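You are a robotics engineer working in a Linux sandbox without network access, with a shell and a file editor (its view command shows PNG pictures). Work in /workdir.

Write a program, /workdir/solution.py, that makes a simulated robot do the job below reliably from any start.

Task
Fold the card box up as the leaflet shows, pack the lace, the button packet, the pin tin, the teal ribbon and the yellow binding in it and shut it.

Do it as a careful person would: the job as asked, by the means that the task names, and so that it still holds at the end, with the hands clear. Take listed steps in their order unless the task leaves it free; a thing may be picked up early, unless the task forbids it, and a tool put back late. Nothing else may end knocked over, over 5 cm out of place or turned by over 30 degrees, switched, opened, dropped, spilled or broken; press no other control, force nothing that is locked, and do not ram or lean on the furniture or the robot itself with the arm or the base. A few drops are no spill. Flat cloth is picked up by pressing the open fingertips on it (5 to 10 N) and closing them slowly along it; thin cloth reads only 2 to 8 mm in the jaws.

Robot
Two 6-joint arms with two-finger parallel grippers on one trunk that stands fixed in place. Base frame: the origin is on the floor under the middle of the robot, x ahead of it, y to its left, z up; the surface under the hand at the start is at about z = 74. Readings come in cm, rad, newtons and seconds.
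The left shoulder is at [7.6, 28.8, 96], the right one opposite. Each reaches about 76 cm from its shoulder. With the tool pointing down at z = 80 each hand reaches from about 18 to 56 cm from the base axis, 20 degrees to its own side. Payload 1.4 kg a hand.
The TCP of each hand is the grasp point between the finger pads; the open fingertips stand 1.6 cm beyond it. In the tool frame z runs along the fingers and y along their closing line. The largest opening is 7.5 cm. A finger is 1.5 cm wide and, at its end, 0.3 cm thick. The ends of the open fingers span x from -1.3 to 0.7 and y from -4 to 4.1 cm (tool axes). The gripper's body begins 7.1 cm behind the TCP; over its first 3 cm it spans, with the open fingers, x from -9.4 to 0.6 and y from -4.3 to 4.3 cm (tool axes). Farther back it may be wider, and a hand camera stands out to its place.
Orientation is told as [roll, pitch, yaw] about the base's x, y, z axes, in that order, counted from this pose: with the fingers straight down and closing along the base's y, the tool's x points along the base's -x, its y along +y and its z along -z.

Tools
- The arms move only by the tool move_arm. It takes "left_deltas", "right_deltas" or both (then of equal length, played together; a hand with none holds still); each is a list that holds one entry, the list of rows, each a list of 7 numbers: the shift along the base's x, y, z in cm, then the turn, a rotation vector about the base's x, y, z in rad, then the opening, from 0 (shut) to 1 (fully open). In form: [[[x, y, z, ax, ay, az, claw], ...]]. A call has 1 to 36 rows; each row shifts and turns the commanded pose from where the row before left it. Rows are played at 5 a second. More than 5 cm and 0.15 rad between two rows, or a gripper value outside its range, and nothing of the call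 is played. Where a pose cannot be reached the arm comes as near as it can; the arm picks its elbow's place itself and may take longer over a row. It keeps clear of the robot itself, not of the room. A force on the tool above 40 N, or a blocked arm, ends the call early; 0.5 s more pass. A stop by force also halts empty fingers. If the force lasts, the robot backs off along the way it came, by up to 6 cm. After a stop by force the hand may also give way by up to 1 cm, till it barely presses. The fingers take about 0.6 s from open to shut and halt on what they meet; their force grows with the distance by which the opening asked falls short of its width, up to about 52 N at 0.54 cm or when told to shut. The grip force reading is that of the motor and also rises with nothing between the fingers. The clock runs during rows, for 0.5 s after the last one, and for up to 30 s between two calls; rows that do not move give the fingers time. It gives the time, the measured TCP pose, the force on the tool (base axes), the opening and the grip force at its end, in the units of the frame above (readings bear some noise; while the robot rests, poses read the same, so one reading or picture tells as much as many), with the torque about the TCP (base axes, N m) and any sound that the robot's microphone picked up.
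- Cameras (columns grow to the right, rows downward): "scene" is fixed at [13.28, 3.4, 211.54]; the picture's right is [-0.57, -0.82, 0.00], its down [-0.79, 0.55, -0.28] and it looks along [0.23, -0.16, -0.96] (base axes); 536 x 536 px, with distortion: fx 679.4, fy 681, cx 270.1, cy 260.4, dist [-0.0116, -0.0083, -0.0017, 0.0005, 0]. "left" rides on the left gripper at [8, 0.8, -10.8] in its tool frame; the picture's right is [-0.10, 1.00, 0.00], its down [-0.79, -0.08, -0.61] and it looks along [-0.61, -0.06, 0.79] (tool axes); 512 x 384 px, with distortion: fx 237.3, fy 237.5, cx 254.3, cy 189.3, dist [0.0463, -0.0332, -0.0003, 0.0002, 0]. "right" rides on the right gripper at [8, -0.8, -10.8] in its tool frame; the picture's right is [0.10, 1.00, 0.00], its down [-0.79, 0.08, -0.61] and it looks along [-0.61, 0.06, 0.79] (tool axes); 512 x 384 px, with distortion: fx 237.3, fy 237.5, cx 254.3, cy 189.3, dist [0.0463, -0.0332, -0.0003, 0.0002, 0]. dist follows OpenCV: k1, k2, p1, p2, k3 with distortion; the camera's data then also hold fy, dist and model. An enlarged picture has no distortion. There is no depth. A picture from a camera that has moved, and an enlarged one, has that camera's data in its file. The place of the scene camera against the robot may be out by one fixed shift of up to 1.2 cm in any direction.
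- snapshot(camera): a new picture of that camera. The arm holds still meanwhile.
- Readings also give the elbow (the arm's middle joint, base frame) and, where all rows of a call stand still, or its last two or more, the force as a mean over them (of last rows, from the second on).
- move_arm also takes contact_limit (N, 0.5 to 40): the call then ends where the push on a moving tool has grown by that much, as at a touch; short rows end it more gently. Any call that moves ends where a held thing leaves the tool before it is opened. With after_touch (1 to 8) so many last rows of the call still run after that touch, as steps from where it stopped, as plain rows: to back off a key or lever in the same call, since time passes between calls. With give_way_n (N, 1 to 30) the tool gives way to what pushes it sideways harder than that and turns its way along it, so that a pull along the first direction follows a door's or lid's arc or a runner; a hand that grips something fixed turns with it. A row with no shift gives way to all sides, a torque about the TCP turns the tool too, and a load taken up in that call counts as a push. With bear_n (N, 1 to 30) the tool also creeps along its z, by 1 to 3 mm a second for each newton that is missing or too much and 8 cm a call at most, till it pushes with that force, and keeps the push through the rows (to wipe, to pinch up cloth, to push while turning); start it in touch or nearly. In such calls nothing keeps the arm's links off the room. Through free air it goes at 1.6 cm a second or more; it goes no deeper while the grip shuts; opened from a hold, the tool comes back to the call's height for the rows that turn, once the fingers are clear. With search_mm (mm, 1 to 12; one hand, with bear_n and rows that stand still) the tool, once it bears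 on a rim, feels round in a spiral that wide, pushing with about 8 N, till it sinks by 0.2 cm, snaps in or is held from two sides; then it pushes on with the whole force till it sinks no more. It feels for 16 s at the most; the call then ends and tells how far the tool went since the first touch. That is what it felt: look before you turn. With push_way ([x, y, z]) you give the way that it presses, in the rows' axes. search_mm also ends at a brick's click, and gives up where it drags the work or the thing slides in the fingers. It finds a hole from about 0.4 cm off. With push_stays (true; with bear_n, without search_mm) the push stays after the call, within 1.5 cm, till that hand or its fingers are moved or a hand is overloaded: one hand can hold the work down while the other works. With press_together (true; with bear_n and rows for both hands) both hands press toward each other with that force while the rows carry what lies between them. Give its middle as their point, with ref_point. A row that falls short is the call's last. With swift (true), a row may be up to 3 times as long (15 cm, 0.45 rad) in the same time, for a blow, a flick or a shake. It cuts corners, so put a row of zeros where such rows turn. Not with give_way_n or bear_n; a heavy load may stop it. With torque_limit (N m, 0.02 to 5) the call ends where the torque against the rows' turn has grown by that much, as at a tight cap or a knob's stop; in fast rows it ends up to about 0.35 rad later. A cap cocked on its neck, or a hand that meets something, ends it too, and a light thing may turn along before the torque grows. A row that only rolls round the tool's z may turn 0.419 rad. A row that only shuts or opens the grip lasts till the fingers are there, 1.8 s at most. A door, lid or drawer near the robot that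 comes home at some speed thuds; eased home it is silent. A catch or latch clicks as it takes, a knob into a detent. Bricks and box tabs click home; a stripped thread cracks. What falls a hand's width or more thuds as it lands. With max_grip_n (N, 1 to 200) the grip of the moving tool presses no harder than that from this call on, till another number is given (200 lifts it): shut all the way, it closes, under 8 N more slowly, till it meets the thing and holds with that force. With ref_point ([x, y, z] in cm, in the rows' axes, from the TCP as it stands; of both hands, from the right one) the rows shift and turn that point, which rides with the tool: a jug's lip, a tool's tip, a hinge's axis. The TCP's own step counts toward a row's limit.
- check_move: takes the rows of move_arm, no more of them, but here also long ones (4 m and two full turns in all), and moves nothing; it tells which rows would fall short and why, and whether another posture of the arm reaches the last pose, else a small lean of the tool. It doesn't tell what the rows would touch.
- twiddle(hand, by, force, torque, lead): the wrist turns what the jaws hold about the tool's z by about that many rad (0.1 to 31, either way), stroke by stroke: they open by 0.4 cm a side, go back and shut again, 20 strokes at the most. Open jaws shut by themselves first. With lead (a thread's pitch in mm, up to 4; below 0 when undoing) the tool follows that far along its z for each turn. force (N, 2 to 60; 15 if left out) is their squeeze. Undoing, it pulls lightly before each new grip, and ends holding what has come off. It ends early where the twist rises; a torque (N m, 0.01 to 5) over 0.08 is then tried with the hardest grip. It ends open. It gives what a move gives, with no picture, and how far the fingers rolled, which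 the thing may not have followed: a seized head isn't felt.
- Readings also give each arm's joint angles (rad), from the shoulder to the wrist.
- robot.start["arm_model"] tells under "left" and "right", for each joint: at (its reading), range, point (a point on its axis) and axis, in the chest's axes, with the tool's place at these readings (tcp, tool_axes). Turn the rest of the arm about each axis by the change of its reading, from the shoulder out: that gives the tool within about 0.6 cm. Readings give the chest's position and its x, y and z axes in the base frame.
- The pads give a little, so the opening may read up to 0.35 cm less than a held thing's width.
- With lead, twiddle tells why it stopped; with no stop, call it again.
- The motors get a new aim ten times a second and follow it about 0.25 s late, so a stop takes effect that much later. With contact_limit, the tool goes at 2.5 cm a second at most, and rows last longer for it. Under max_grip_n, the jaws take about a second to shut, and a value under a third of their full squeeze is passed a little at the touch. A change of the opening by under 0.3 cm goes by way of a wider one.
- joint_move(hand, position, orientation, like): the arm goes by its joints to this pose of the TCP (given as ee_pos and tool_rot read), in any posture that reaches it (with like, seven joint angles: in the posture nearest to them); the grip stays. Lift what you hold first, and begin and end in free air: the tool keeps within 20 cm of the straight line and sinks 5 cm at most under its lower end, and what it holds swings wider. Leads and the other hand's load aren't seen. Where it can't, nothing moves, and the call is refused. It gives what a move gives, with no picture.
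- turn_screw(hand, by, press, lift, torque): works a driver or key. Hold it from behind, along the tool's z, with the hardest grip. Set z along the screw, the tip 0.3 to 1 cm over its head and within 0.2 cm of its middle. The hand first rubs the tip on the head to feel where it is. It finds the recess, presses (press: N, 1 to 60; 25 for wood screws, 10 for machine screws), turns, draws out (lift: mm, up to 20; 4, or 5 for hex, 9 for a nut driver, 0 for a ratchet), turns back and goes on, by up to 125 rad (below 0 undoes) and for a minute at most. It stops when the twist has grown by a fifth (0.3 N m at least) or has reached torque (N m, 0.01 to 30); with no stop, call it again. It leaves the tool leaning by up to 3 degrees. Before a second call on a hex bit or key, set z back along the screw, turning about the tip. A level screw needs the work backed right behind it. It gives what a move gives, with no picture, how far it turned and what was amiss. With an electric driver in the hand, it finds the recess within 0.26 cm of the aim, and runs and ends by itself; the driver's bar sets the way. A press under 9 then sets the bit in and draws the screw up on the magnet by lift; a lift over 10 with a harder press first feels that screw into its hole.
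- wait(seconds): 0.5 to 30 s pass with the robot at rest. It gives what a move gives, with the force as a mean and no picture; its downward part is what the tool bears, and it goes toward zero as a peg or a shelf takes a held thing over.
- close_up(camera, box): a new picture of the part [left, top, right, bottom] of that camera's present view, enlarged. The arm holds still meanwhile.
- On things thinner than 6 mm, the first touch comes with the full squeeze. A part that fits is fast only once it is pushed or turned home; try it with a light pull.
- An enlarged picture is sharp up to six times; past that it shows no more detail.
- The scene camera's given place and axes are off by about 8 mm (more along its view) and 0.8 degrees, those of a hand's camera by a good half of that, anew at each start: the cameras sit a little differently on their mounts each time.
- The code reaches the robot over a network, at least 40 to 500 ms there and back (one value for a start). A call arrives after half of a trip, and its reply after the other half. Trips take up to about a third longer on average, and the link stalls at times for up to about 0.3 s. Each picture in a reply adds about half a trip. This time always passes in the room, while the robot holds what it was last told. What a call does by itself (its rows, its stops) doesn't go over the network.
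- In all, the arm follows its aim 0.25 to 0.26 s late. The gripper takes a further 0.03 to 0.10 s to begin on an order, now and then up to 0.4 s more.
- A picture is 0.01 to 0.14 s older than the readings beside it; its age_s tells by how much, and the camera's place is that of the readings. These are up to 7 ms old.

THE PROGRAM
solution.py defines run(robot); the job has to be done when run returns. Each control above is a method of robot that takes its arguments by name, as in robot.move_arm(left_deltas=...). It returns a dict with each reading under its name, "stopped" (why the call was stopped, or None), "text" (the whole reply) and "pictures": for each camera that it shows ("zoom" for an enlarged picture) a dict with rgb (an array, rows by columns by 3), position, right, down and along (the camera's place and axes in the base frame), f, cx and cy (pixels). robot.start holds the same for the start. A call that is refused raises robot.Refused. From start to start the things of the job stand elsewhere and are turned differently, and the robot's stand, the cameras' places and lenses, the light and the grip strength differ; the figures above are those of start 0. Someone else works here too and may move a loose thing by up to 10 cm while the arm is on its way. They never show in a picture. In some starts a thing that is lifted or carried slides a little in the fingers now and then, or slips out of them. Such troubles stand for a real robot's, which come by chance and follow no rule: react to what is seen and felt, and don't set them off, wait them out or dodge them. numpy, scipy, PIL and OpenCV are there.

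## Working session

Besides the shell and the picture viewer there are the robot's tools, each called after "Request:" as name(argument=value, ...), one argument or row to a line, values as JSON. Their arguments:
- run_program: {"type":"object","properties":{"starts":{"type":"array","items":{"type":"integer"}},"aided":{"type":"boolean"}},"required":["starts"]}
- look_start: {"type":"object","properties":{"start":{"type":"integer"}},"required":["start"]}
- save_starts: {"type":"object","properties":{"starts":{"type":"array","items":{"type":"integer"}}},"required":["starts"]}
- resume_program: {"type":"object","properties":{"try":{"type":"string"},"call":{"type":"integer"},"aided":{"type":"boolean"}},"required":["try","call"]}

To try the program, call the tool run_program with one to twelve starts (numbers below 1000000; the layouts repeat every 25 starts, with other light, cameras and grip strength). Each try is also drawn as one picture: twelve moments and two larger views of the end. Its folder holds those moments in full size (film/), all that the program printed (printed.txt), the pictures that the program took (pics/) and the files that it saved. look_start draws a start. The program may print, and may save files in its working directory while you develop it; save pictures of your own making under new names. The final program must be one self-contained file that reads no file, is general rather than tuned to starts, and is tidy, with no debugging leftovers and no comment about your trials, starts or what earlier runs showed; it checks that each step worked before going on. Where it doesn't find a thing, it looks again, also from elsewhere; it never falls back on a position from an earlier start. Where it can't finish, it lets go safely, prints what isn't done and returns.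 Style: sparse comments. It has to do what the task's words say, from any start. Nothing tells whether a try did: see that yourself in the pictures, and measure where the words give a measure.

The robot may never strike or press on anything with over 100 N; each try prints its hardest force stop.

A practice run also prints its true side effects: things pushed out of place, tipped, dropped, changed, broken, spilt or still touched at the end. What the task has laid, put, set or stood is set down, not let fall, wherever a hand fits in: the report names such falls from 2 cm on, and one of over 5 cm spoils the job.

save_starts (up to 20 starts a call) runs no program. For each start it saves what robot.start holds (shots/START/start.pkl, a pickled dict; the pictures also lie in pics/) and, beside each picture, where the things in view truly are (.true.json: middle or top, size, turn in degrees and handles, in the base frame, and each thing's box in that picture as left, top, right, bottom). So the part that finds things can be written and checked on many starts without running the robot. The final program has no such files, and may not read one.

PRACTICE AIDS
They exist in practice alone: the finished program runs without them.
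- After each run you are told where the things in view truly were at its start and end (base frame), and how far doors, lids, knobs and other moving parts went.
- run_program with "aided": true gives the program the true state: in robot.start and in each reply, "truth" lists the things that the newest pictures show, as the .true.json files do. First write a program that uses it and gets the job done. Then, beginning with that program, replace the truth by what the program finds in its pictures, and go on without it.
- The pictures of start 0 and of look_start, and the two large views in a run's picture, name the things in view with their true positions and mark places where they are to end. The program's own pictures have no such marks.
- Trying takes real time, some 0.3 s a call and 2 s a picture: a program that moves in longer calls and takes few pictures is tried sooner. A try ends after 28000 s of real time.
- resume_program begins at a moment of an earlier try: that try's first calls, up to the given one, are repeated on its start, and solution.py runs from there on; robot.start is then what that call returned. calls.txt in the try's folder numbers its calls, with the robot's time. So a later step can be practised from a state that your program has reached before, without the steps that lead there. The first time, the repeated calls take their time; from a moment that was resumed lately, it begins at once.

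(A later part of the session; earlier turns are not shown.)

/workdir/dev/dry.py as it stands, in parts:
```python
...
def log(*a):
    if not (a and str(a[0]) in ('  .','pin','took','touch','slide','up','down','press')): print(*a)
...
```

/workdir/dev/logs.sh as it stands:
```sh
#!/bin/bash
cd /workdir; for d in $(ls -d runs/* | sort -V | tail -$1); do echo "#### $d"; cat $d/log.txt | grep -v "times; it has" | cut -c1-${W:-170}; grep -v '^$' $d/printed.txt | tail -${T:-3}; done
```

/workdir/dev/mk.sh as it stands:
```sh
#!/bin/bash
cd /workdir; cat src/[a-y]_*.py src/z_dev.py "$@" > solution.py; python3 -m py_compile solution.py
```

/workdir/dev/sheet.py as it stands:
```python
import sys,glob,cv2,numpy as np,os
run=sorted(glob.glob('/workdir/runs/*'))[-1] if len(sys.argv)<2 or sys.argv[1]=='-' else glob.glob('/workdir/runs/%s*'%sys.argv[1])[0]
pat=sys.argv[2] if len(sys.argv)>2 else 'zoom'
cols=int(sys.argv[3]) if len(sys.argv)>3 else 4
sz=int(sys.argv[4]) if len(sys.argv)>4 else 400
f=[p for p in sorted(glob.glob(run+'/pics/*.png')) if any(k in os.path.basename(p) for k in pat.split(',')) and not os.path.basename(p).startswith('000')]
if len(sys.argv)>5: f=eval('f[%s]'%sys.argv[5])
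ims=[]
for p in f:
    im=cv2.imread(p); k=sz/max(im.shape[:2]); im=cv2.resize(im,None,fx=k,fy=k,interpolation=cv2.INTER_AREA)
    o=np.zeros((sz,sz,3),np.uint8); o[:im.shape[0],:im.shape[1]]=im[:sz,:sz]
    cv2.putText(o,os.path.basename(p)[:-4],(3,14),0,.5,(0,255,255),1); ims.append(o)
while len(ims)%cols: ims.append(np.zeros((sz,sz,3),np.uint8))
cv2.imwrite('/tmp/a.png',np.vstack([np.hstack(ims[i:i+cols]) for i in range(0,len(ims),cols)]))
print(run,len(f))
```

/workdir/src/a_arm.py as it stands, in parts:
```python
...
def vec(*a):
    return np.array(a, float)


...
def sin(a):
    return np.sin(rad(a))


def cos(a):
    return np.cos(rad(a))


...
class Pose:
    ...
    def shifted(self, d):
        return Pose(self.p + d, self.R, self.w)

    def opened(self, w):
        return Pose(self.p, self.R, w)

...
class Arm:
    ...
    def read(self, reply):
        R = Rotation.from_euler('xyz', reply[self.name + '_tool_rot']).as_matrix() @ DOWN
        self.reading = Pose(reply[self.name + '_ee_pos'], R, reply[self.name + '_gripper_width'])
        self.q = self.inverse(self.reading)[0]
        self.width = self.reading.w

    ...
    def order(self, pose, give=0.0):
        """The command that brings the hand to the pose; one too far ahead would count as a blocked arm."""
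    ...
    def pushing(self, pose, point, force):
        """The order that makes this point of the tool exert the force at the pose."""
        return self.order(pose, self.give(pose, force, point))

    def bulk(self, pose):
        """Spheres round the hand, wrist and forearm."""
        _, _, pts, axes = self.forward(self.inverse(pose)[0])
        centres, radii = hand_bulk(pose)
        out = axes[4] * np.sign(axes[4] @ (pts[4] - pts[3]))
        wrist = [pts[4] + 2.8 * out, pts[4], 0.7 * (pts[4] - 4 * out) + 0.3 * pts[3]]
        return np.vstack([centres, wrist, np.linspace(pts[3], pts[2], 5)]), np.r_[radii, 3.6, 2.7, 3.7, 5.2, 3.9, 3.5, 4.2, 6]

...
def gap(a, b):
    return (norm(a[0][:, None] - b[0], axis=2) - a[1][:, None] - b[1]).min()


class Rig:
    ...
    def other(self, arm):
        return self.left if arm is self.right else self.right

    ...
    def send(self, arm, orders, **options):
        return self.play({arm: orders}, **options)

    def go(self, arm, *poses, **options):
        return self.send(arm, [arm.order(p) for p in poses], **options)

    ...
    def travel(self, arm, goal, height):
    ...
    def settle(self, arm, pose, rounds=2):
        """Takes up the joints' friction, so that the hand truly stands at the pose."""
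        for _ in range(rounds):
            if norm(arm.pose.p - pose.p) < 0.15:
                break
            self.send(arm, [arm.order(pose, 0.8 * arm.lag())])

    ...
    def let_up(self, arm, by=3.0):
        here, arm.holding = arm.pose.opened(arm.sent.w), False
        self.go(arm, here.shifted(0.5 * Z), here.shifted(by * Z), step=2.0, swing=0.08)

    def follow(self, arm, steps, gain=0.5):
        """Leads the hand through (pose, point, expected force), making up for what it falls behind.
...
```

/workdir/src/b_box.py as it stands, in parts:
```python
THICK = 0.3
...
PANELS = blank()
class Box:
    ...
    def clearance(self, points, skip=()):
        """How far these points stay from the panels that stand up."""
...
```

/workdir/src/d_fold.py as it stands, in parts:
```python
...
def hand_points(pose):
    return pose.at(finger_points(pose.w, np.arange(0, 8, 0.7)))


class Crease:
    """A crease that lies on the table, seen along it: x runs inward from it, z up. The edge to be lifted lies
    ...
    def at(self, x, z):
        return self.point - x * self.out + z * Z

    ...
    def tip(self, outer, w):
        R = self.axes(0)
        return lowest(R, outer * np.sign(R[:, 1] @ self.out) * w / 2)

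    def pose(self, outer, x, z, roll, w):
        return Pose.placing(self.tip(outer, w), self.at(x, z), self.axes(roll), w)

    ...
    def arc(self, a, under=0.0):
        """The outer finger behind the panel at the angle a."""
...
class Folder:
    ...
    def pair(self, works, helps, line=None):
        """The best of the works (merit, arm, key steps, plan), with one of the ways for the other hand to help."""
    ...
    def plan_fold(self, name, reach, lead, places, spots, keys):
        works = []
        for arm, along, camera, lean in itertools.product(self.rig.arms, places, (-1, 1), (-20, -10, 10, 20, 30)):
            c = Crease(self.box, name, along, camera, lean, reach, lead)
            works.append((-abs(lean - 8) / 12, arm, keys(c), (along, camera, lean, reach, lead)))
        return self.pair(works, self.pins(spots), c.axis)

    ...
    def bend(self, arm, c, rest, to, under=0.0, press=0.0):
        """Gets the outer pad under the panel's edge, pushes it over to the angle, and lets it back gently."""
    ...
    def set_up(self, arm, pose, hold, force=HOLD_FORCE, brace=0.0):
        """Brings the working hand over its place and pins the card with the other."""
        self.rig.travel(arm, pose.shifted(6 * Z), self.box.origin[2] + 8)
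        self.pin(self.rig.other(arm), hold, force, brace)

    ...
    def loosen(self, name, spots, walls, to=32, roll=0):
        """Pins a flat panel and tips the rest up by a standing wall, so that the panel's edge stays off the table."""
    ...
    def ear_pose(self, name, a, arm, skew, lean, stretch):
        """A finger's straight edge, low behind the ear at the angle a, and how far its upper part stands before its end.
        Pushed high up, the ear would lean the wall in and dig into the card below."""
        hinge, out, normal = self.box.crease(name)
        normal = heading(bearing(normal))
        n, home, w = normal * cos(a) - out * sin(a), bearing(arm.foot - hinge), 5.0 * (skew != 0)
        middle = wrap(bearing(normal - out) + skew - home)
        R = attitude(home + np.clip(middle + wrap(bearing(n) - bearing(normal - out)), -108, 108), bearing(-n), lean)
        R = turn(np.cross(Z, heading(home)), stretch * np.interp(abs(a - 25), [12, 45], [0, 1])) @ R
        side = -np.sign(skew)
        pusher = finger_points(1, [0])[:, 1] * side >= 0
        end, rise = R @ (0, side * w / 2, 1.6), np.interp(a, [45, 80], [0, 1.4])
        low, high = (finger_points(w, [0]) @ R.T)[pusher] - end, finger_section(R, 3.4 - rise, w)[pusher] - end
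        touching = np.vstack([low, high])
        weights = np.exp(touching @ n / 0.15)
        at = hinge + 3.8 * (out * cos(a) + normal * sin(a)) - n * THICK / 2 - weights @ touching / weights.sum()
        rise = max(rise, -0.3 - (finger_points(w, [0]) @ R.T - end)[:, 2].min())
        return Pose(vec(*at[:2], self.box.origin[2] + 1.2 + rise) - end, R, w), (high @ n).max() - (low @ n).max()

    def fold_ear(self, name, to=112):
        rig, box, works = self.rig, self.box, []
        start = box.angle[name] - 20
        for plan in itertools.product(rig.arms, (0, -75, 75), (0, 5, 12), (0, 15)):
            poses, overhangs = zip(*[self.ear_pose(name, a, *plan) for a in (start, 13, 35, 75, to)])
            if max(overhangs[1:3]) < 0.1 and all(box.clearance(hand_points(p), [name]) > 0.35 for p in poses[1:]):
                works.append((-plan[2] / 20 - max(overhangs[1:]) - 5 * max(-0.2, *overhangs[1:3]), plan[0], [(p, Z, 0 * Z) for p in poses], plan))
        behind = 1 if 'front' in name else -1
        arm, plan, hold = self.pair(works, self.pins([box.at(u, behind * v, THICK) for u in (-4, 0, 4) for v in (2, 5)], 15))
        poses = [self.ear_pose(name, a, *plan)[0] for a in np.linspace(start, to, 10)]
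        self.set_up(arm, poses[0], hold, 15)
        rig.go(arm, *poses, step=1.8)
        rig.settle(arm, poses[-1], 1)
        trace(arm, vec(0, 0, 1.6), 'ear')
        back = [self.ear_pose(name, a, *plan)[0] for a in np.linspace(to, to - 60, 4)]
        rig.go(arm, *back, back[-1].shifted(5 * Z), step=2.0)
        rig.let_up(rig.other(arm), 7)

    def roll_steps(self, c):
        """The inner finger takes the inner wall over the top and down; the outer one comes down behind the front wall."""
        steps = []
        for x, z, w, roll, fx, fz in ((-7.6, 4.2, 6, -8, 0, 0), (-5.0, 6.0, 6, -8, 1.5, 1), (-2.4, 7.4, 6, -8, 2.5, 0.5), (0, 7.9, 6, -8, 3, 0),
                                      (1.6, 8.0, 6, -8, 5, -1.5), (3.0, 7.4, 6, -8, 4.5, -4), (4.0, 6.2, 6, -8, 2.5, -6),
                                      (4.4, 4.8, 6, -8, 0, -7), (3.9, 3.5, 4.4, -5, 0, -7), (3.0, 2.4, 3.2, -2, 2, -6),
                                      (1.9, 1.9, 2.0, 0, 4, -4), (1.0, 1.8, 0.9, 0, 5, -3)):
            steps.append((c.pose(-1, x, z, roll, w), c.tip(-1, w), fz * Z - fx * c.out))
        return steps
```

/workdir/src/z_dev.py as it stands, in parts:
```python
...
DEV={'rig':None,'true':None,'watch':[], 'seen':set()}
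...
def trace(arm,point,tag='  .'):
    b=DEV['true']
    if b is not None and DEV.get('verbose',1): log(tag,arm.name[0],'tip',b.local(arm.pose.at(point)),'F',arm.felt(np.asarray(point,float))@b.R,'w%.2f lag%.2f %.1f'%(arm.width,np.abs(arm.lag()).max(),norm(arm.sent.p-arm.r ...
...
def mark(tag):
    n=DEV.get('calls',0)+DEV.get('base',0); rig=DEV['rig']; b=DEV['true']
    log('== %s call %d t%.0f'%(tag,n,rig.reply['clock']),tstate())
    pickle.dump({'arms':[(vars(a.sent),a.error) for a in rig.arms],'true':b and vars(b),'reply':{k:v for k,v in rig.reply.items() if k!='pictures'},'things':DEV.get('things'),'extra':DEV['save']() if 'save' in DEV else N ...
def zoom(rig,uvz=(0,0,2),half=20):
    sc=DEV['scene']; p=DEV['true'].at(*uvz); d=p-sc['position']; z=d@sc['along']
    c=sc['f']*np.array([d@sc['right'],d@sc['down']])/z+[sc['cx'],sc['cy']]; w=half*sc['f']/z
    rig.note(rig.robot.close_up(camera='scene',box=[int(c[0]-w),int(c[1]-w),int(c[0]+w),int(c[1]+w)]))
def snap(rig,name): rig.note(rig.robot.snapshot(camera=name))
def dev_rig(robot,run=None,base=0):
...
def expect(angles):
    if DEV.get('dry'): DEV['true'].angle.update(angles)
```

```bash
cd /workdir; W=200 dev/logs.sh 1
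```

```text
#### runs/058_start14
pair left  hold [-2.  -9.7  1.9] [ 0.  0. -1.] room 3.1 merit 7.1
pin r tip [-1.93 -9.62 -0.  ] F [  0.07   0.29 -19.24] w0.02 lag0.08 3.5 (39.0 -7.5 2) nW76 fW81 nF54 fF55 F-0 T0 I-0
took l tip [-10.32   5.11   4.02] F [-0.69 -0.29 -1.05] w0.24 lag0.03 0.6 (39.0 -7.5 2) nW63 fW81 nF54 fF55 F0 T0 I-0
tipped l tip [-10.05   3.21   9.33] F [-2.39 -2.76  6.6 ] w0.48 lag0.05 3.0 (39.0 -8.2 2 tilt(23, 77.4)) nW66 fW76 nF54 fF56 F23 T0 I-0
== front loose call 181 t381 (39.0 -7.5 2) nW70 fW76 nF54 fF55 nB53 fB53? F5 nw1? fw1?
pair right [1.5, 1, 10, 10, 38] hold [-1.76  7.34  1.86] [ 0.   -0.24 -0.97] room 4.5 merit 6.4
pin l tip [-2.29  7.16  0.23] F [  0.04  -0.9  -22.83] w0.00 lag0.12 7.3 (39.0 -7.5 2) nW70 fW76? nF54 fF55 F5 T0 I-0
touch r tip [ -1.51 -19.22   0.25] F [ 0.99  1.66 -5.89] w7.45 lag0.03 1.1 (39.0 -7.5 2) nW70 fW76? nF54 fF55 F5 T0 I-0
slide r tip [ -1.95 -17.34   0.25] F [-0.07  2.66 -0.12] w7.46 lag0.04 1.1 (39.0 -7.5 2) nW70 fW76? nF54 fF55 F8 T0 I0
  . r tip [ -1.92 -17.15   1.43] F [0.03 0.37 2.68] w7.46 lag0.02 0.9 (39.0 -7.5 2) nW70 fW76? nF54 fF55 F13 T2 I2
  . r tip [ -1.89 -16.9    2.63] F [0.19 0.15 2.61] w7.46 lag0.02 0.8 (39.0 -7.5 2 tilt(1, 74.2)) nW70 fW76? nF54 fF55 F16 T4 I3
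  . r tip [ -1.82 -16.61   3.72] F [0.3  0.23 2.53] w6.99 lag0.02 0.9 (39.0 -7.5 2 tilt(2, 74.4)) nW70 fW76? nF54 fF55 F18 T5 I4
  . r tip [ -1.98 -16.07   4.82] F [0.62 1.09 2.1 ] w6.00 lag0.03 1.1 (39.0 -7.5 3 tilt(3, 74.6)) nW70 fW76? nF54 fF55 F22 T7 I6
  . r tip [ -1.89 -15.18   5.75] F [1.06 2.51 1.38] w5.04 lag0.04 1.5 (39.0 -7.5 3 tilt(2, 74.5)) nW70 fW76? nF54 fF56 F27 T10 I9
  . r tip [ -1.68 -12.81   7.06] F [1.02 2.85 1.09] w3.51 lag0.04 1.6 (39.0 -7.5 3) nW67 fW76? nF70 fF70 F50 T9 I8
  . r tip [ -1.51 -10.02   8.04] F [0.7  2.13 0.48] w3.51 lag0.03 1.3 (39.0 -7.5 3) nW67 fW76? nF82 fF82 F72 T8 I6
  . r tip [-1.5  -7.98  8.25] F [ 0.71  2.09 -0.43] w3.51 lag0.02 1.2 (39.0 -7.5 3) nW67 fW76? nF88 fF88 F86 T7 I6
  . r tip [-1.5  -7.45  8.22] F [ 0.76  2.21 -1.32] w3.53 lag0.02 1.2 (39.0 -7.5 3) nW68 fW76? nF91 fF91 F90 T7 I6
  . r tip [-1.5  -7.45  8.22] F [ 0.8   2.16 -1.91] w3.51 lag0.03 1.1 (39.0 -7.5 3) nW68 fW76? nF91 fF91 F90 T7 I6
== raised call 205 t417 (39.0 -7.5 3) nW69 fW76? nF66 fF66 nB53 fB53 F43 T1 I1 nw1? fw1?
```

```bash
cd /workdir; cat > dev/r1.py <<'E'
def run(robot):
  try:
    rig=dev_rig(robot,'058',205); box=DEV['true']; fo=Folder(rig,box); fo.table_edge=22
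    DEV['watch']=['front','top','inner','near wall','far wall','near front ear','far front ear']
    arm=rig.right; rig.left.holding=True
    c=Crease(box,'front',1.5,1,10,10,38)
    steps=fo.roll_steps(c)
    def S(x,z,w=6,roll=-8,fx=0,fz=0): return (c.pose(-1, x, z, roll, w), c.tip(-1, w), fz * Z - fx * c.out)
    rig.travel(arm,steps[0][0],74+11); snap(rig,arm.name)
    rig.follow(arm,steps[1:7]); snap(rig,arm.name); mark('phase1')
    rig.follow(arm,[S(3.0,6.8,fz=-4),S(2.0,7.3,fz=-2),S(1.0,7.3,fz=-1)]); snap(rig,arm.name); mark('back')
    rig.follow(arm,[S(2.0,6.6,fz=-6),S(2.8,5.6,fz=-7),S(3.2,4.6,fz=-7),S(3.1,3.5,5,fz=-8)]); snap(rig,arm.name); mark('level')
    rig.follow(arm,[S(2.6,2.5,3.6,-3,2,-7),S(1.9,1.9,2.0,0,4,-4)]); snap(rig,arm.name); mark('down')
    rig.send(arm,[arm.sent.opened(0)],hold=2,max_grip_n=200); trace(arm,Z,'squeeze'); snap(rig,arm.name)
    rig.send(arm,[arm.sent.shifted(-1.5*Z)],step=.4); trace(arm,vec(0,0,1.6),'down')
    rig.send(arm,[arm.pose.opened(4)],snap=True,hold=2); rig.let_up(arm,6); snap(rig,arm.name); mark('rolled')
  except Trouble as e: log(e)
E
dev/mk.sh dev/r1.py; python3 dev/dry.py | cut -c1-150 | tail -2
```

```text
== rolled call 233 t27 (39.0 -7.5 3) nW69? fW76? nF66? fF66? nB53? fB53? F43? T1? I1? nw1? fw1?
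cpu 0 sim 27 calls 28
```

Request:
resume_program(
  try="058_start14",
  call=205,
  aided=true,
)

```text
start 14: the program ran to its end; ended at 444 s after 28 calls; force stops 0; side effects: trim box is still touched; picture: runs/059_start14/film.png
truly, at the start (base frame, cm): card box middle [40.1, -4.6, 74.1], turned 10.0 degrees; lace middle [35.9, 34.5, 74.9], turned 166.0 degrees; card box inside top [40.1, -4.4, 74.3], turned 10.0 degrees; button packet middle [62.3, 33.9, 74.9], turned -16.0 degrees; pin tin middle [60.5, -25.9, 74.9], turned -12.0 degrees; teal ribbon middle [42.0, -30.7, 74.9], turned 151.0 degrees; yellow binding middle [49.5, -43.3, 74.9], turned 73.0 degrees; card box left back ear middle [26.9, 3.7, 74.1], turned to 0.0 degrees (shut 90.0, open 0.0); card box left lid wing middle [26.0, 14.1, 74.1], turned to 0.0 degrees (shut 90.0, open 0.0); card box back wall middle [38.2, 5.8, 74.1], turned to -0.0 degrees (shut 90.0, open 0.0); card box left side middle [28.7, -6.6, 74.1], turned to 0.0 degrees (shut 90.0, open 0.0); card box lid middle [36.4, 15.7, 74.1], turned to 0.0 degrees (shut 90.0, open 0.0); card box left front ear middle [30.6, -17.2, 74.1], turned to -0.0 degrees (shut 90.0, open 0.0); card box front wall middle [42.0, -15.0, 74.1], turned to -0.0 degrees (shut 90.0, open 0.0); card box wall top middle [42.5, -17.7, 74.1], turned to -0.0 degrees (shut 90.0, open 0.0); card box lid flap middle [34.7, 25.2, 74.1], turned to 0.0 degrees (shut 90.0, open 0.0)
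truly, at the end (base frame, cm): card box middle [39.0, -7.5, 74.1], turned 3.0 degrees; lace middle [35.9, 34.5, 74.9], turned 166.0 degrees; card box inside top [39.0, -7.3, 74.3], turned 3.0 degrees; button packet middle [62.3, 33.9, 74.9], turned -16.0 degrees; pin tin middle [60.5, -25.9, 74.9], turned -12.0 degrees; teal ribbon middle [41.9, -30.4, 74.9], turned 149.0 degrees; yellow binding middle [49.5, -43.3, 74.9], turned 73.0 degrees; card box back wall middle [38.5, 3.1, 74.2], turned to 0.3 degrees (shut 90.0, open 0.0); card box inner wall middle [39.4, -15.1, 81.1], turned to 0.9 degrees (shut 90.0, open 0.0); card box left back ear middle [30.3, 1.6, 77.2], turned to 52.8 degrees (shut 90.0, open 0.0); card box wall top middle [39.5, -16.8, 79.0], turned to 55.4 degrees (shut 90.0, open 0.0); card box front wall middle [39.4, -16.3, 76.5], turned to 72.6 degrees (shut 90.0, open 0.0); card box right back ear middle [46.9, 2.4, 77.3], turned to 52.9 degrees (shut 90.0, open 0.0); card box left side middle [28.8, -8.0, 76.3], turned to 63.4 degrees (shut 90.0, open 0.0); card box left front ear middle [31.8, -15.5, 77.6], turned to 91.9 degrees (shut 90.0, open 0.0); card box right front ear middle [47.1, -14.8, 77.6], turned to 91.8 degrees (shut 90.0, open 0.0)
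truly, parts that move: card box left back ear turns from 90 (shut) to 0 (open) degrees: 0 at the start, 0 to 53.1 on the way, 52.8 at the end; card box left lid wing turns from 90 (shut) to 0 (open) degrees: 0 at the start, 0 to 1.3 on the way, 1.3 at the end; card box back wall turns from 90 (shut) to 0 (open) degrees: -0 at the start, -1.6 to 3 on the way, 0.3 at the end; card box left side turns from 90 (shut) to 0 (open) degrees: 0 at the start, 0 to 75.8 on the way, 63.4 at the end; card box lid turns from 90 (shut) to 0 (open) degrees: 0 at the start, -0.4 to 0 on the way, -0.4 at the end; card box left front ear turns from 90 (shut) to 0 (open) degrees: -0 at the start, -0 to 166.4 on the way, 91.9 at the end; card box front wall turns from 90 (shut) to 0 (open) degrees: -0 at the start, -0 to 128.7 on the way, 72.6 at the end; card box wall top turns from 90 (shut) to 0 (open) degrees: -0 at the start, -0 to 87 on the way, 55.4 at the end
```

```bash
cd /workdir; W=200 dev/logs.sh 1; python3 dev/sheet.py - right 4 400
```

```text
#### runs/059_start14
  . r tip [ -1.42 -15.34   6.63] F [ 1.34  7.47 -5.39] w5.94 lag0.09 2.9 (39.0 -7.5 3) nW67 fW76? nF67 fF66? F46 T0 I0
  . r tip [-1.23 -9.04  7.79] F [-0.14  2.18 -1.19] w5.98 lag0.02 0.8 (39.0 -7.5 3) nW67 fW76? nF87 fF87 F84 T4 I4
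  . r tip [-1.24 -7.7   7.83] F [-0.61  2.81 -0.02] w5.98 lag0.04 1.3 (39.0 -7.5 3) nW67 fW76? nF94 fF94 F92 T6 I4
  . r tip [-1.27 -6.31  7.85] F [-0.92  4.45 -0.3 ] w5.97 lag0.07 2.1 (39.0 -7.5 3 tilt(1, 74.3)) nW68 fW76? nF111 fF110 F98 T10 I8
  . r tip [-1.28 -5.64  7.23] F [-1.11  5.14 -2.78] w5.97 lag0.07 2.2 (39.0 -7.5 3) nW67 fW76? nF119 fF118 F100 T19 I12
  . r tip [-1.32 -4.7   6.3 ] F [-1.    4.07 -5.97] w5.98 lag0.05 2.1 (39.0 -7.5 3) nW65 fW76? nF128 fF128 F102 T39 I12
== phase1 call 215 t427 (39.0 -7.5 3) nW65 fW76? nF128 fF128 nB53 fB53 F102 T39 I12 nw1? fw1?
  . r tip [-1.18 -5.43  6.66] F [-0.66  0.17 -2.48] w6.01 lag0.02 1.2 (39.0 -7.5 3) nW65 fW76? nF121 fF121 F100 T35 I9
  . r tip [-1.35 -6.28  7.3 ] F [-0.65  0.16 -0.49] w6.01 lag0.01 0.7 (39.0 -7.5 3) nW65 fW76? nF108 fF108 F96 T26 I5
  . r tip [-1.59 -7.25  7.27] F [-0.52  0.1   0.88] w6.01 lag0.02 0.3 (39.0 -7.5 3) nW66 fW76? nF98 fF98 F91 T23 I4
== back call 219 t430 (39.0 -7.5 3) nW66 fW76? nF98 fF98 nB53 fB53 F91 T23 I4 nw1? fw1?
  . r tip [-1.81 -7.62  5.98] F [-0.27  2.28 -4.12] w6.01 lag0.02 1.1 (39.0 -7.5 3) nW68 fW76? nF101 fF101 F94 T22 I3
  . r tip [-1.83 -6.83  5.7 ] F [ 0.37  4.71 -8.76] w5.98 lag0.03 1.8 (39.0 -7.5 3) nW68 fW76? nF118 fF117 F99 T31 I2
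  . r tip [-1.85 -5.82  5.2 ] F [  1.09   6.14 -12.26] w5.95 lag0.06 2.2 (39.0 -7.5 3) nW66 fW76? nF150 fF150 F107 T41 I5
  . r tip [-1.84 -5.39  4.61] F [  2.08   7.56 -18.06] w4.95 lag0.08 2.9 (39.0 -7.5 3) nW63 fW76? nF156 fF156 F110 T66 I3
== level call 224 t435 (39.0 -7.5 3) nW63 fW76? nF156 fF156 nB53 fB53 F110 T66 I3 nw1? fw1?
  . r tip [-1.81 -5.17  4.18] F [  2.03   3.87 -16.72] w3.60 lag0.07 2.7 (39.0 -7.5 3) nW57 fW76? nF159 fF159 F115 T74 I2
  . r tip [-1.69 -4.52  3.6 ] F [  3.21   3.51 -17.25] w1.93 lag0.08 2.6 (39.0 -7.5 3) nW51 fW76? nF166 fF166 F120 T86 I3
== down call 227 t437 (39.0 -7.5 3) nW50 fW76? nF166 fF166 nB53 fB53 F120 T87 I3 nw1? fw1?
squeeze r tip [-0.91 -5.27  4.61] F [  3.61   2.67 -18.83] w0.00 lag0.09 3.1 (39.0 -7.5 3) nW43 fW76? nF159 fF159 F125 T70 I1
down r tip [-0.77 -4.96  3.74] F [  5.27   3.72 -26.56] w0.00 lag0.13 4.3 (39.0 -7.5 3) nW37 fW76? nF157 fF157 F129 T68 I0
== rolled call 233 t444 (39.0 -7.5 3) nW63 fW76? nF92 fF92 nB53 fB53 F73 T55 nw1? fw1?
/workdir/runs/059_start14 7
```

View /tmp/a.png

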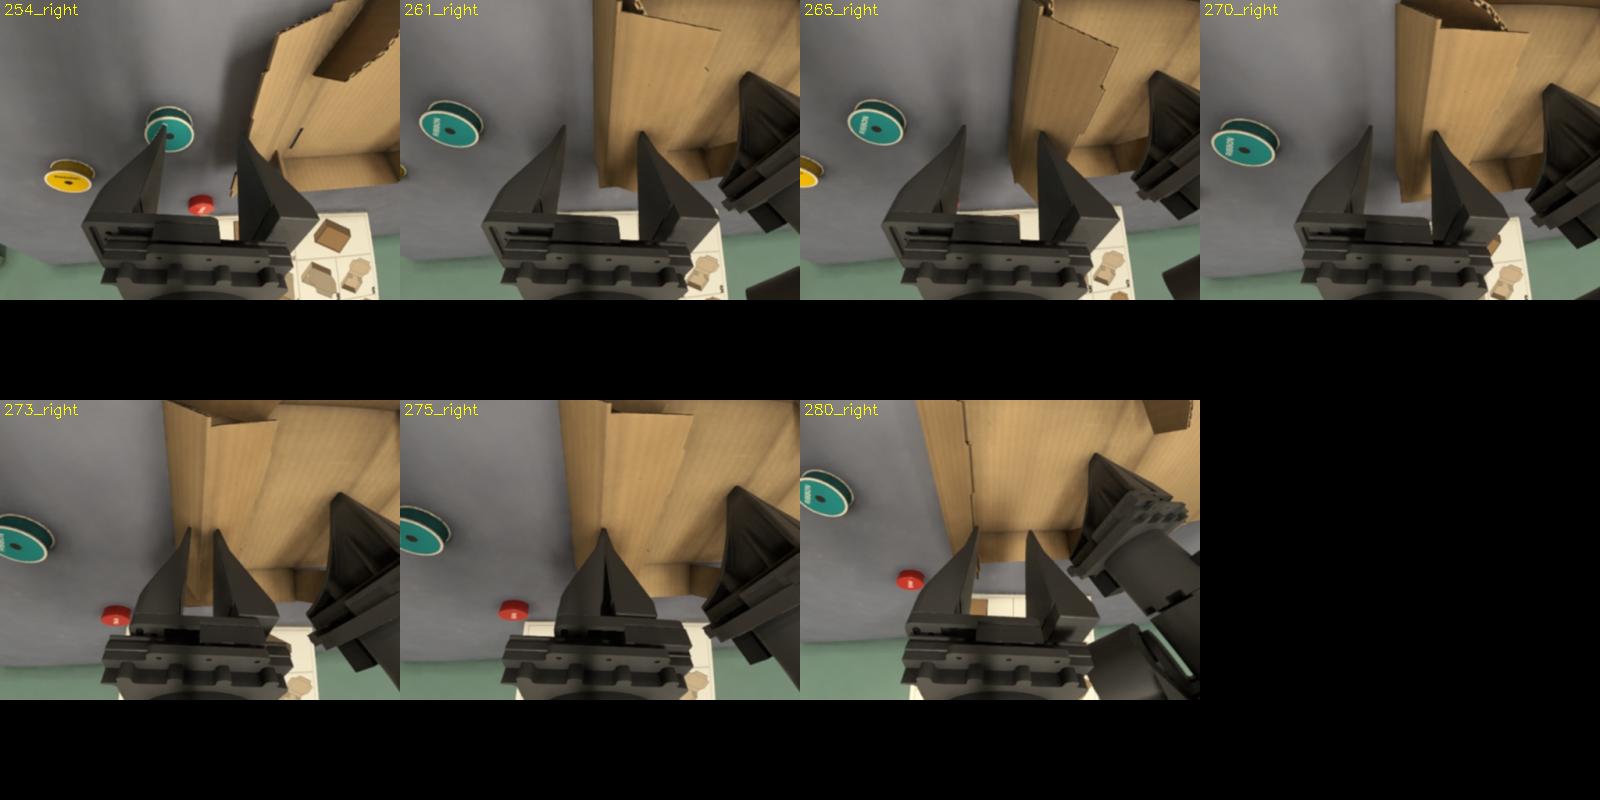

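```bash
cd /workdir; python3 - <<'E'
s=open('src/d_fold.py').read()
def between(a,b,new):
    global s
    i=s.index(a); j=s.index(b); s=s[:i]+new+s[j:]
s=s.replace("at = hinge + 3.8 * (out * cos(a) + normal * sin(a)) - n * THICK / 2","at = hinge - normal * np.interp(a, [60, 135], [0, 1.2]) + 3.8 * (out * cos(a) + normal * sin(a)) - n * THICK / 2")
between('    def fold_ear','    def roll_steps','''    def ear_works(self, name, arms, angles):
        works, starting = [], angles[0] < 20
        for plan in itertools.product(arms, (0, -75, 75) if starting else (0,), (0, 5, 12), (0, 15)):
            poses, overhangs = zip(*[self.ear_pose(name, a, *plan) for a in angles])
            if not starting or (max(overhangs[1:3]) < 0.1 and all(self.box.clearance(hand_points(p), [name]) > 0.35 for p in poses[1:])):
                works.append((-plan[2] / 20 - max(overhangs[1:]) - 5 * starting * max(-0.2, *overhangs[1:3]), plan[0], [(p, Z, 0 * Z) for p in poses], plan))
        return works

    def push_ear(self, name, arm, plan, start, to):
        poses = [self.ear_pose(name, a, *plan)[0] for a in np.linspace(start, to, 10)]
        self.rig.travel(arm, poses[0], self.box.origin[2] + 6.5)
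        self.rig.go(arm, *poses, step=1.8)
        self.rig.settle(arm, poses[-1], 1)
        trace(arm, vec(0, 0, 1.6), 'ear')
        back = [self.ear_pose(name, a, *plan)[0] for a in np.linspace(to, 0.5 * to, 4)]
        self.rig.go(arm, *back, back[-1].shifted(4 * Z), step=2.0)

    def fold_ear(self, name, to=158):
        rig, box = self.rig, self.box
        start, behind = box.angle[name] - 20, 1 if 'front' in name else -1
        pins = self.pins([box.at(u, behind * v, THICK) for u in (-4, 0, 4) for v in (4, 6)], 15)
        if start < 20:
            arm, plan, hold = self.pair(self.ear_works(name, rig.arms, (start, 13, 35, 70, 100)), pins)
            self.set_up(arm, self.ear_pose(name, start, *plan)[0], hold, 15)
            self.push_ear(name, arm, plan, start, 100)
            rig.let_up(rig.other(arm), 7)
            start = 25
        arm, plan, hold = self.pair(self.ear_works(name, rig.arms, (start, 70, 110, to)), pins)
        self.set_up(arm, self.ear_pose(name, start, *plan)[0], hold, 15)
        self.push_ear(name, arm, plan, start, to)
        rig.let_up(rig.other(arm), 7)

    def stand_wall(self, arm, name, v):
        """Pushes a side wall upright from outside; the stiffness of its crease keeps it there."""
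        best = []
        for camera, lean in itertools.product((-1, 1), (-12, 0, 12, 24)):
            c = Crease(self.box, name, 0, camera, lean, 4.8)
            c.point = c.point + self.box.R @ (0, v, 0)
            poses = [c.pose(1, x, z, -5, 3.5) for x, z in ((-2.2, 7), (-2.2, 3.4), (0.1, 3.4))]
            room = min(gap(arm.bulk(p), self.rig.other(arm).bulk(self.rig.other(arm).pose)) for p in poses)
            best.append((min(room, 3, *map(arm.slack, poses)) - abs(lean) / 30, poses, c))
        merit, poses, c = max(best, key=lambda b: b[0])
        log('stand', name, merit)
        self.rig.travel(arm, poses[1], self.box.origin[2] + 6.5)
        self.rig.send(arm, [arm.pushing(poses[2], c.tip(1, 3.5), -4 * c.out)], step=1.0)
        trace(arm, c.tip(1, 3.5), 'stand')
        self.rig.go(arm, poses[2].shifted(1.0 * c.out), poses[0].shifted(-1.2 * c.out), step=2.0)

''')
open('src/d_fold.py','w').write(s)
E
cat > dev/g7.py <<'E'
def run(robot):
  try:
    rig=dev_rig(robot,'057',165); box=DEV['true']; fo=Folder(rig,box); fo.table_edge=22
    for name in ('far back ear','near back ear','near front ear','far front ear'):
        DEV['watch']=[name,PANELS[name][0]]
        fo.fold_ear(name); expect({name:85}); mark(name)
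    DEV['watch']=['front','top','inner','near wall','far wall','near front ear','far front ear']
    fo.loosen('front',[(u,-10) for u in (-2,0,2)],('near wall','far wall'),36,0); expect({'front':8}); mark('front loose')
    if box.angle['front']<4: return
    arm,plan,hold=fo.plan_fold('front',10,38,(-1.5,1.5),[box.at(u,v,.3) for u in (-2,0,2) for v in (3,5,7)],lambda c:[c.arc(0),c.arc(60)]+fo.roll_steps(c)[::3])
    c=Crease(box,'front',*plan)
    fo.set_up(arm,c.arc(0)[0],hold,brace=2*c.out)
    fo.bend(arm,c,5,95); expect({'front':43}); mark('raised')
    for w in ('near wall','far wall'): fo.stand_wall(arm,w,-4.5)
    snap(rig,arm.name); zoom(rig); mark('stood')
  except Trouble as e: log(e)
E
dev/mk.sh dev/g7.py; python3 dev/dry.py | cut -c1-150
```

```text
pair left [0, 0, 15] hold [-4.22 -5.98  1.98] [-0.12  0.21 -0.97] room 4.8 merit 6.1
ear l tip [8.37 4.19 2.6 ] F [ 0.  0. -0.] w0.00 lag0.00 0.0 (39.0 -7.5 2) fW81? fB53?
== far back ear call 178 t23 (39.0 -7.5 2) nW76? fW81? nF54? fF55? nB53? fB85? nw1? fw1?
pair left [0, 0, 15] hold [-0.  -6.   1.9] [ 0.  0. -1.] room 4.5 merit 5.0
ear l tip [-5.34  4.02  2.6 ] F [-0.  0.  0.] w0.00 lag0.00 0.0 (39.0 -7.5 2) nW76? nB53?
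== near back ear call 191 t58 (39.0 -7.5 2) nW76? fW81? nF54? fF55? nB85? fB85? nw1? fw1?
pair right [0, 0, 15] hold [0.39 6.   1.95] [ 0.   -0.24 -0.97] room 4.5 merit 6.7
ear r tip [-7.8  -4.26  2.59] F [ 0. -0. -0.] w0.00 lag0.00 0.0 (39.0 -7.5 2) nW76? nF54?
== near front ear call 203 t90 (39.0 -7.5 2) nW76? fW81? nF85? fF55? nB85? fB85? nw1? fw1?
pair right [0, 12, 15] hold [-4.47  4.08  1.92] [ 0.31 -0.36 -0.88] room 4.1 merit 5.5
ear r tip [ 8.67 -4.85  2.58] F [-0. -0.  0.] w0.00 lag0.00 0.0 (39.0 -7.5 2) fW81? fF55?
== far front ear call 215 t116 (39.0 -7.5 2) nW76? fW81? nF85? fF85? nB85? fB85? nw1? fw1?
pair left  hold [  2.  -10.    1.9] [ 0.  0. -1.] room 3.9 merit 6.6
tipped l tip [-8.71 -0.78 12.32] F [-0.  0.  0.] w0.00 lag0.00 0.0 (39.0 -7.5 2) nW76? fW81? nF85? fF85? F0? T-0? I-0?
== front loose call 231 t143 (39.0 -7.5 2) nW76? fW81? nF85? fF85? nB85? fB85? F8? nw1? fw1?
pair right [1.5, 1, 10, 10, 38] hold [-1.85  7.46  1.89] [ 0.17 -0.17 -0.97] room 6.0 merit 6.1
== raised call 258 t188 (39.0 -7.5 2) nW76? fW81? nF85? fF85? nB85? fB85? F43? nw1? fw1?
stand near wall 2.6
stand r tip [-5.82 -3.58  4.36] F [ 0.  0. -0.] w3.50 lag0.00 0.0 (39.0 -7.5 2) nW76? fW81? nF85? fF85? F43? T-0? I-0?
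stand far wall 3.0
stand r tip [ 5.57 -4.73  2.96] F [ 0. -0.  0.] w3.50 lag0.00 0.0 (39.0 -7.5 2) nW76? fW81? nF85? fF85? F43? T-0? I-0?
== stood call 267 t210 (39.0 -7.5 2) nW76? fW81? nF85? fF85? nB85? fB85? F43? nw1? fw1?
cpu 6 sim 210 calls 102
```

```bash
cd /workdir; sed -i 's/for x, z in ((-2.2, 7), (-2.2, 3.4), (0.1, 3.4))\]/for x, z in ((-2.8, 7), (-2.8, 3.4), (0.1, 3.4))]/; s/poses\[0\].shifted(-1.2 \* c.out)/poses[0].shifted(-1.5 * c.out)/; s/c.tip(1, 3.5), -4 \* c.out/c.tip(1, 3.5), -3 * c.out/' src/d_fold.py; dev/mk.sh dev/g7.py
```

```text
(no output)
```

Request:
resume_program(
  try="057_start14",
  call=165,
  aided=true,
)

```text
start 14: the program ran to its end; ended at 542 s after 92 calls; force stops 0; side effects: trim box is still touched; picture: runs/060_start14/film.png
truly, at the start (base frame, cm): card box middle [40.1, -4.6, 74.1], turned 10.0 degrees; lace middle [35.9, 34.5, 74.9], turned 166.0 degrees; card box inside top [40.1, -4.4, 74.3], turned 10.0 degrees; button packet middle [62.3, 33.9, 74.9], turned -16.0 degrees; pin tin middle [60.5, -25.9, 74.9], turned -12.0 degrees; teal ribbon middle [42.0, -30.7, 74.9], turned 151.0 degrees; yellow binding middle [49.5, -43.3, 74.9], turned 73.0 degrees; card box left back ear middle [26.9, 3.7, 74.1], turned to 0.0 degrees (shut 90.0, open 0.0); card box left lid wing middle [26.0, 14.1, 74.1], turned to 0.0 degrees (shut 90.0, open 0.0); card box back wall middle [38.2, 5.8, 74.1], turned to -0.0 degrees (shut 90.0, open 0.0); card box left side middle [28.7, -6.6, 74.1], turned to 0.0 degrees (shut 90.0, open 0.0); card box lid middle [36.4, 15.7, 74.1], turned to 0.0 degrees (shut 90.0, open 0.0); card box left front ear middle [30.6, -17.2, 74.1], turned to -0.0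 degrees (shut 90.0, open 0.0); card box front wall middle [42.0, -15.0, 74.1], turned to -0.0 degrees (shut 90.0, open 0.0); card box wall top middle [42.5, -17.7, 74.1], turned to -0.0 degrees (shut 90.0, open 0.0); card box lid flap middle [34.7, 25.2, 74.1], turned to 0.0 degrees (shut 90.0, open 0.0)
truly, at the end (base frame, cm): card box middle [39.1, -7.5, 74.1], turned 2.0 degrees; lace middle [35.9, 34.5, 74.9], turned 166.0 degrees; card box inside top [39.1, -7.4, 74.3], turned 2.0 degrees; button packet middle [62.3, 33.9, 74.9], turned -16.0 degrees; pin tin middle [60.5, -25.9, 74.9], turned -12.0 degrees; yellow binding middle [49.5, -43.3, 74.9], turned 73.0 degrees; card box back wall middle [38.7, 3.0, 74.1], turned to 0.3 degrees (shut 90.0, open 0.0); card box right back ear middle [45.5, 1.0, 76.7], turned to 80.3 degrees (shut 90.0, open 0.0); card box right side middle [48.4, -7.2, 76.6], turned to 86.1 degrees (shut 90.0, open 0.0); card box right front ear middle [45.8, -15.5, 76.7], turned to 82.8 degrees (shut 90.0, open 0.0); card box left back ear middle [32.3, 0.3, 76.6], turned to 85.0 degrees (shut 90.0, open 0.0); card box front wall middle [39.5, -17.4, 75.8], turned to 44.3 degrees (shut 90.0, open 0.0); card box wall top middle [39.5, -19.4, 77.8], turned to 1.4 degrees (shut 90.0, open 0.0); card box lid middle [38.4, 13.1, 74.2], turned to -0.3 degrees (shut 90.0, open 0.0); card box inner wall middle [39.6, -21.2, 79.7], turned to 1.4 degrees (shut 90.0, open 0.0); card box left side middle [29.9, -7.8, 76.6], turned to 88.6 degrees (shut 90.0, open 0.0)
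truly, parts that move: card box left back ear turns from 90 (shut) to 0 (open) degrees: 0 at the start, 0 to 167.3 on the way, 85 at the end; card box left lid wing turns from 90 (shut) to 0 (open) degrees: 0 at the start, 0 to 1.3 on the way, 1.2 at the end; card box back wall turns from 90 (shut) to 0 (open) degrees: -0 at the start, -1.5 to 2.6 on the way, 0.3 at the end; card box left side turns from 90 (shut) to 0 (open) degrees: 0 at the start, 0 to 92 on the way, 88.6 at the end; card box lid turns from 90 (shut) to 0 (open) degrees: 0 at the start, -0.3 to 0 on the way, -0.3 at the end; card box left front ear turns from 90 (shut) to 0 (open) degrees: -0 at the start, -0 to 159.2 on the way, 85.5 at the end; card box front wall turns from 90 (shut) to 0 (open) degrees: -0 at the start, -0 to 90.5 on the way, 44.3 at the end; card box wall top turns from 90 (shut) to 0 (open) degrees: -0 at the start, -0 to 8.7 on the way, 1.4 at the end
```

```bash
cd /workdir; W=200 dev/logs.sh 1 | grep -v '^pair'
```

```text
#### runs/060_start14
pin r tip [-3.87 -6.12  0.  ] F [  0.08   0.2  -14.21] w0.02 lag0.10 3.5 (39.0 -7.5 2) fW81? fB53
ear l tip [8.33 4.44 2.57] F [ 0.78 -1.65 -1.13] w0.00 lag0.03 0.9 (39.0 -7.5 2) fW77 fB158
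== far back ear call 177 t373 (39.0 -7.5 2) nW76 fW77 nF54 fF55 nB53? fB81 nw1? fw1?
pin r tip [ 0.08 -6.1   0.02] F [ -0.     0.32 -14.39] w0.02 lag0.06 3.1 (39.0 -7.5 2) nW76 nB53
ear l tip [-5.37  4.    2.74] F [ 0.32 -1.26 -1.94] w0.00 lag0.01 0.6 (39.0 -7.5 2) nW75 nB167
== near back ear call 189 t405 (39.0 -7.5 2) nW72? fW77 nF54 fF55 nB88 fB81 nw1? fw1?
pin l tip [-0.01  6.31  0.38] F [  0.06   0.29 -14.65] w0.00 lag0.08 5.2 (39.0 -7.5 2) nW72 nF54
ear r tip [-7.58 -4.24  2.55] F [-0.96  0.13  1.16] w0.02 lag0.02 0.5 (39.0 -7.5 2) nW74 nF159
== near front ear call 200 t435 (39.0 -7.5 2) nW74 fW77 nF84 fF55? nB88 fB81 nw1? fw1?
pin l tip [-4.28  4.27  0.5 ] F [  0.55   0.27 -14.7 ] w0.00 lag0.08 6.6 (39.0 -7.5 2) fW77? fF55
ear r tip [ 7.74 -5.05  2.45] F [0.59 0.82 0.06] w0.02 lag0.02 0.8 (39.0 -7.5 2) fW73 fF153
== far front ear call 211 t459 (39.0 -7.5 2) nW74 fW73 nF84 fF79 nB88 fB81? nw1? fw1?
pin r tip [ -1.82 -10.1   -0.06] F [  0.13   0.12 -18.76] w0.02 lag0.11 4.2 (39.0 -7.5 2) nW74 fW73 nF84 fF79 F-0 T0 I0
took l tip [-8.8   5.23  4.11] F [-0.7  -0.55 -0.04] w0.33 lag0.03 0.4 (39.1 -7.5 2) nW89 fW73 nF84 fF79 F0 T0 I0
tipped l tip [-8.6   2.9   9.98] F [-1.18 -2.31  5.44] w0.27 lag0.05 3.5 (39.1 -8.4 2 tilt(28, 78.0)) nW88 fW73 nF84 fF78 F28 T0 I0
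== front loose call 226 t487 (39.1 -7.5 2) nW89 fW73 nF84 fF78 nB85 fB81? F6 nw1? fw1?
pin l tip [1.59 7.19 0.22] F [  0.17  -0.89 -23.07] w0.01 lag0.12 9.4 (39.1 -7.5 2) nW89? fW73 nF84? fF78 F6 T0 I0
touch r tip [  1.75 -19.07   0.52] F [ 0.25  0.32 -3.52] w7.49 lag0.02 1.0 (39.1 -7.5 2) nW89? fW73 nF84 fF78 F6 T0 I0
slide r tip [  0.99 -17.13   0.4 ] F [-0.19  2.07  0.49] w7.51 lag0.03 1.1 (39.1 -7.5 2) nW89? fW73 nF84 fF78 F10 T0 I0
  . r tip [  1.   -16.97   1.76] F [0.14 0.22 2.33] w7.51 lag0.02 0.8 (39.1 -7.5 2) nW89? fW73 nF84 fF78 F16 T2 I2
  . r tip [  1.07 -16.67   2.91] F [ 0.19 -0.45  2.62] w7.51 lag0.01 0.8 (39.1 -7.5 2) nW89? fW73 nF84 fF78 F19 T4 I3
  . r tip [  1.24 -16.62   3.97] F [ 0.26 -0.07  2.45] w7.01 lag0.01 0.9 (39.1 -7.5 2 tilt(2, 74.4)) nW89? fW73 nF84 fF78 F20 T4 I4
  . r tip [  1.31 -16.11   5.04] F [0.53 0.63 2.31] w6.02 lag0.02 1.1 (39.1 -7.5 2 tilt(2, 74.5)) nW89? fW73 nF84 fF78 F24 T6 I5
  . r tip [  1.4  -15.19   6.  ] F [0.86 1.78 1.84] w5.05 lag0.03 1.4 (39.1 -7.5 2 tilt(2, 74.4)) nW89? fW74 nF84 fF78 F30 T8 I7
  . r tip [  1.6  -12.71   7.43] F [0.79 1.89 1.42] w3.47 lag0.04 1.4 (39.1 -7.5 2) nW89? fW74 nF85 fF78 F52 T9 I8
  . r tip [  1.7  -10.18   8.27] F [0.57 1.66 0.92] w3.47 lag0.03 1.2 (39.1 -7.5 2) nW89? fW74 nF87 fF83 F71 T7 I6
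  . r tip [ 1.7  -8.19  8.53] F [ 0.58  1.93 -0.14] w3.48 lag0.02 1.2 (39.1 -7.5 2) nW89? fW74 nF89 fF88 F85 T7 I6
  . r tip [ 1.68 -7.39  8.49] F [ 0.6   1.69 -0.73] w3.48 lag0.03 1.0 (39.1 -7.5 2) nW89? fW74 nF90 fF91 F90 T7 I6
  . r tip [ 1.7 -7.4  8.5] F [ 0.59  1.58 -1.23] w3.48 lag0.03 0.8 (39.1 -7.5 2) nW89? fW74 nF90 fF91 F90 T7 I6
== raised call 248 t521 (39.1 -7.5 2) nW89? fW74 nF84? fF79 nB85 fB81 F46 T1 I1 nw1? fw1?
stand near wall 3.0
stand r tip [-9.03 -4.18  3.67] F [ 3.31 -0.53 -1.02] w3.48 lag0.05 2.1 (39.1 -7.5 2) nW92 fW74 nF88 fF79? F45 T1 I1
stand far wall 2.17097642199061
stand r tip [ 8.89 -4.47  3.05] F [-3.35 -0.67  1.86] w3.51 lag0.07 2.2 (39.1 -7.5 2) nW89? fW92 nF86? fF88 F44 T1 I1
== stood call 257 t542 (39.1 -7.5 2) nW89? fW86 nF86? fF83 nB85 fB80 F44 T1 I1 nw1? fw1?
```

```bash
cd /workdir; cat > dev/r1.py <<'E'
def run(robot):
  try:
    rig=dev_rig(robot,'060',257); box=DEV['true']; fo=Folder(rig,box); fo.table_edge=22
    DEV['watch']=['front','top','inner','near wall','far wall','near front ear','far front ear']
    arm=rig.right; rig.left.holding=True
    c=Crease(box,'front',1.0,1,10,10,38)
    def S(x,z,w=6,roll=-8,fx=0,fz=0): return (c.pose(-1, x, z, roll, w), c.tip(-1, w), fz * Z - fx * c.out)
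    rig.travel(arm,S(-8.6,5.2,4,-25)[0],74+9); snap(rig,arm.name)
    rig.go(arm,S(-5.5,6.3,4,-25)[0],S(-2.5,7.6,4,-18)[0],S(-.3,8,5,-10)[0]); trace(arm,c.tip(-1,5))
    rig.follow(arm,[S(1.6,8,6,-8,6,-1.5),S(3,7.4,6,-8,5,-4),S(4,6.2,6,-8,3,-6),S(4.3,4.8,6,-8,0,-7)]); snap(rig,arm.name); mark('level')
    rig.follow(arm,[S(3.9,3.5,5.4,-5,0,-7),S(3.0,2.4,4.2,-2,0,-6),S(2.2,1.9,3.0,0,0,-4)]); snap(rig,arm.name); mark('down')
    for w in (2,1.4,1.0,0):
        rig.send(arm,[arm.order(c.pose(1,-.2,1.8,0,w))],hold=2,max_grip_n=200); trace(arm,c.tip(-1,w),'squeeze')
    snap(rig,arm.name)
    rig.send(arm,[arm.sent.shifted(-1.5*Z)],step=.4); trace(arm,vec(0,0,1.6),'down')
    rig.send(arm,[arm.pose.opened(4)],snap=True,hold=2); rig.let_up(arm,6); snap(rig,arm.name); mark('rolled')
  except Trouble as e: log(e)
E
dev/mk.sh dev/r1.py; python3 dev/dry.py | cut -c1-150 | tail -2
```

```text
== rolled call 276 t23 (39.1 -7.5 2) nW89? fW86? nF86? fF83? nB85? fB80? F44? T1? I1? nw1? fw1?
cpu 0 sim 23 calls 19
```

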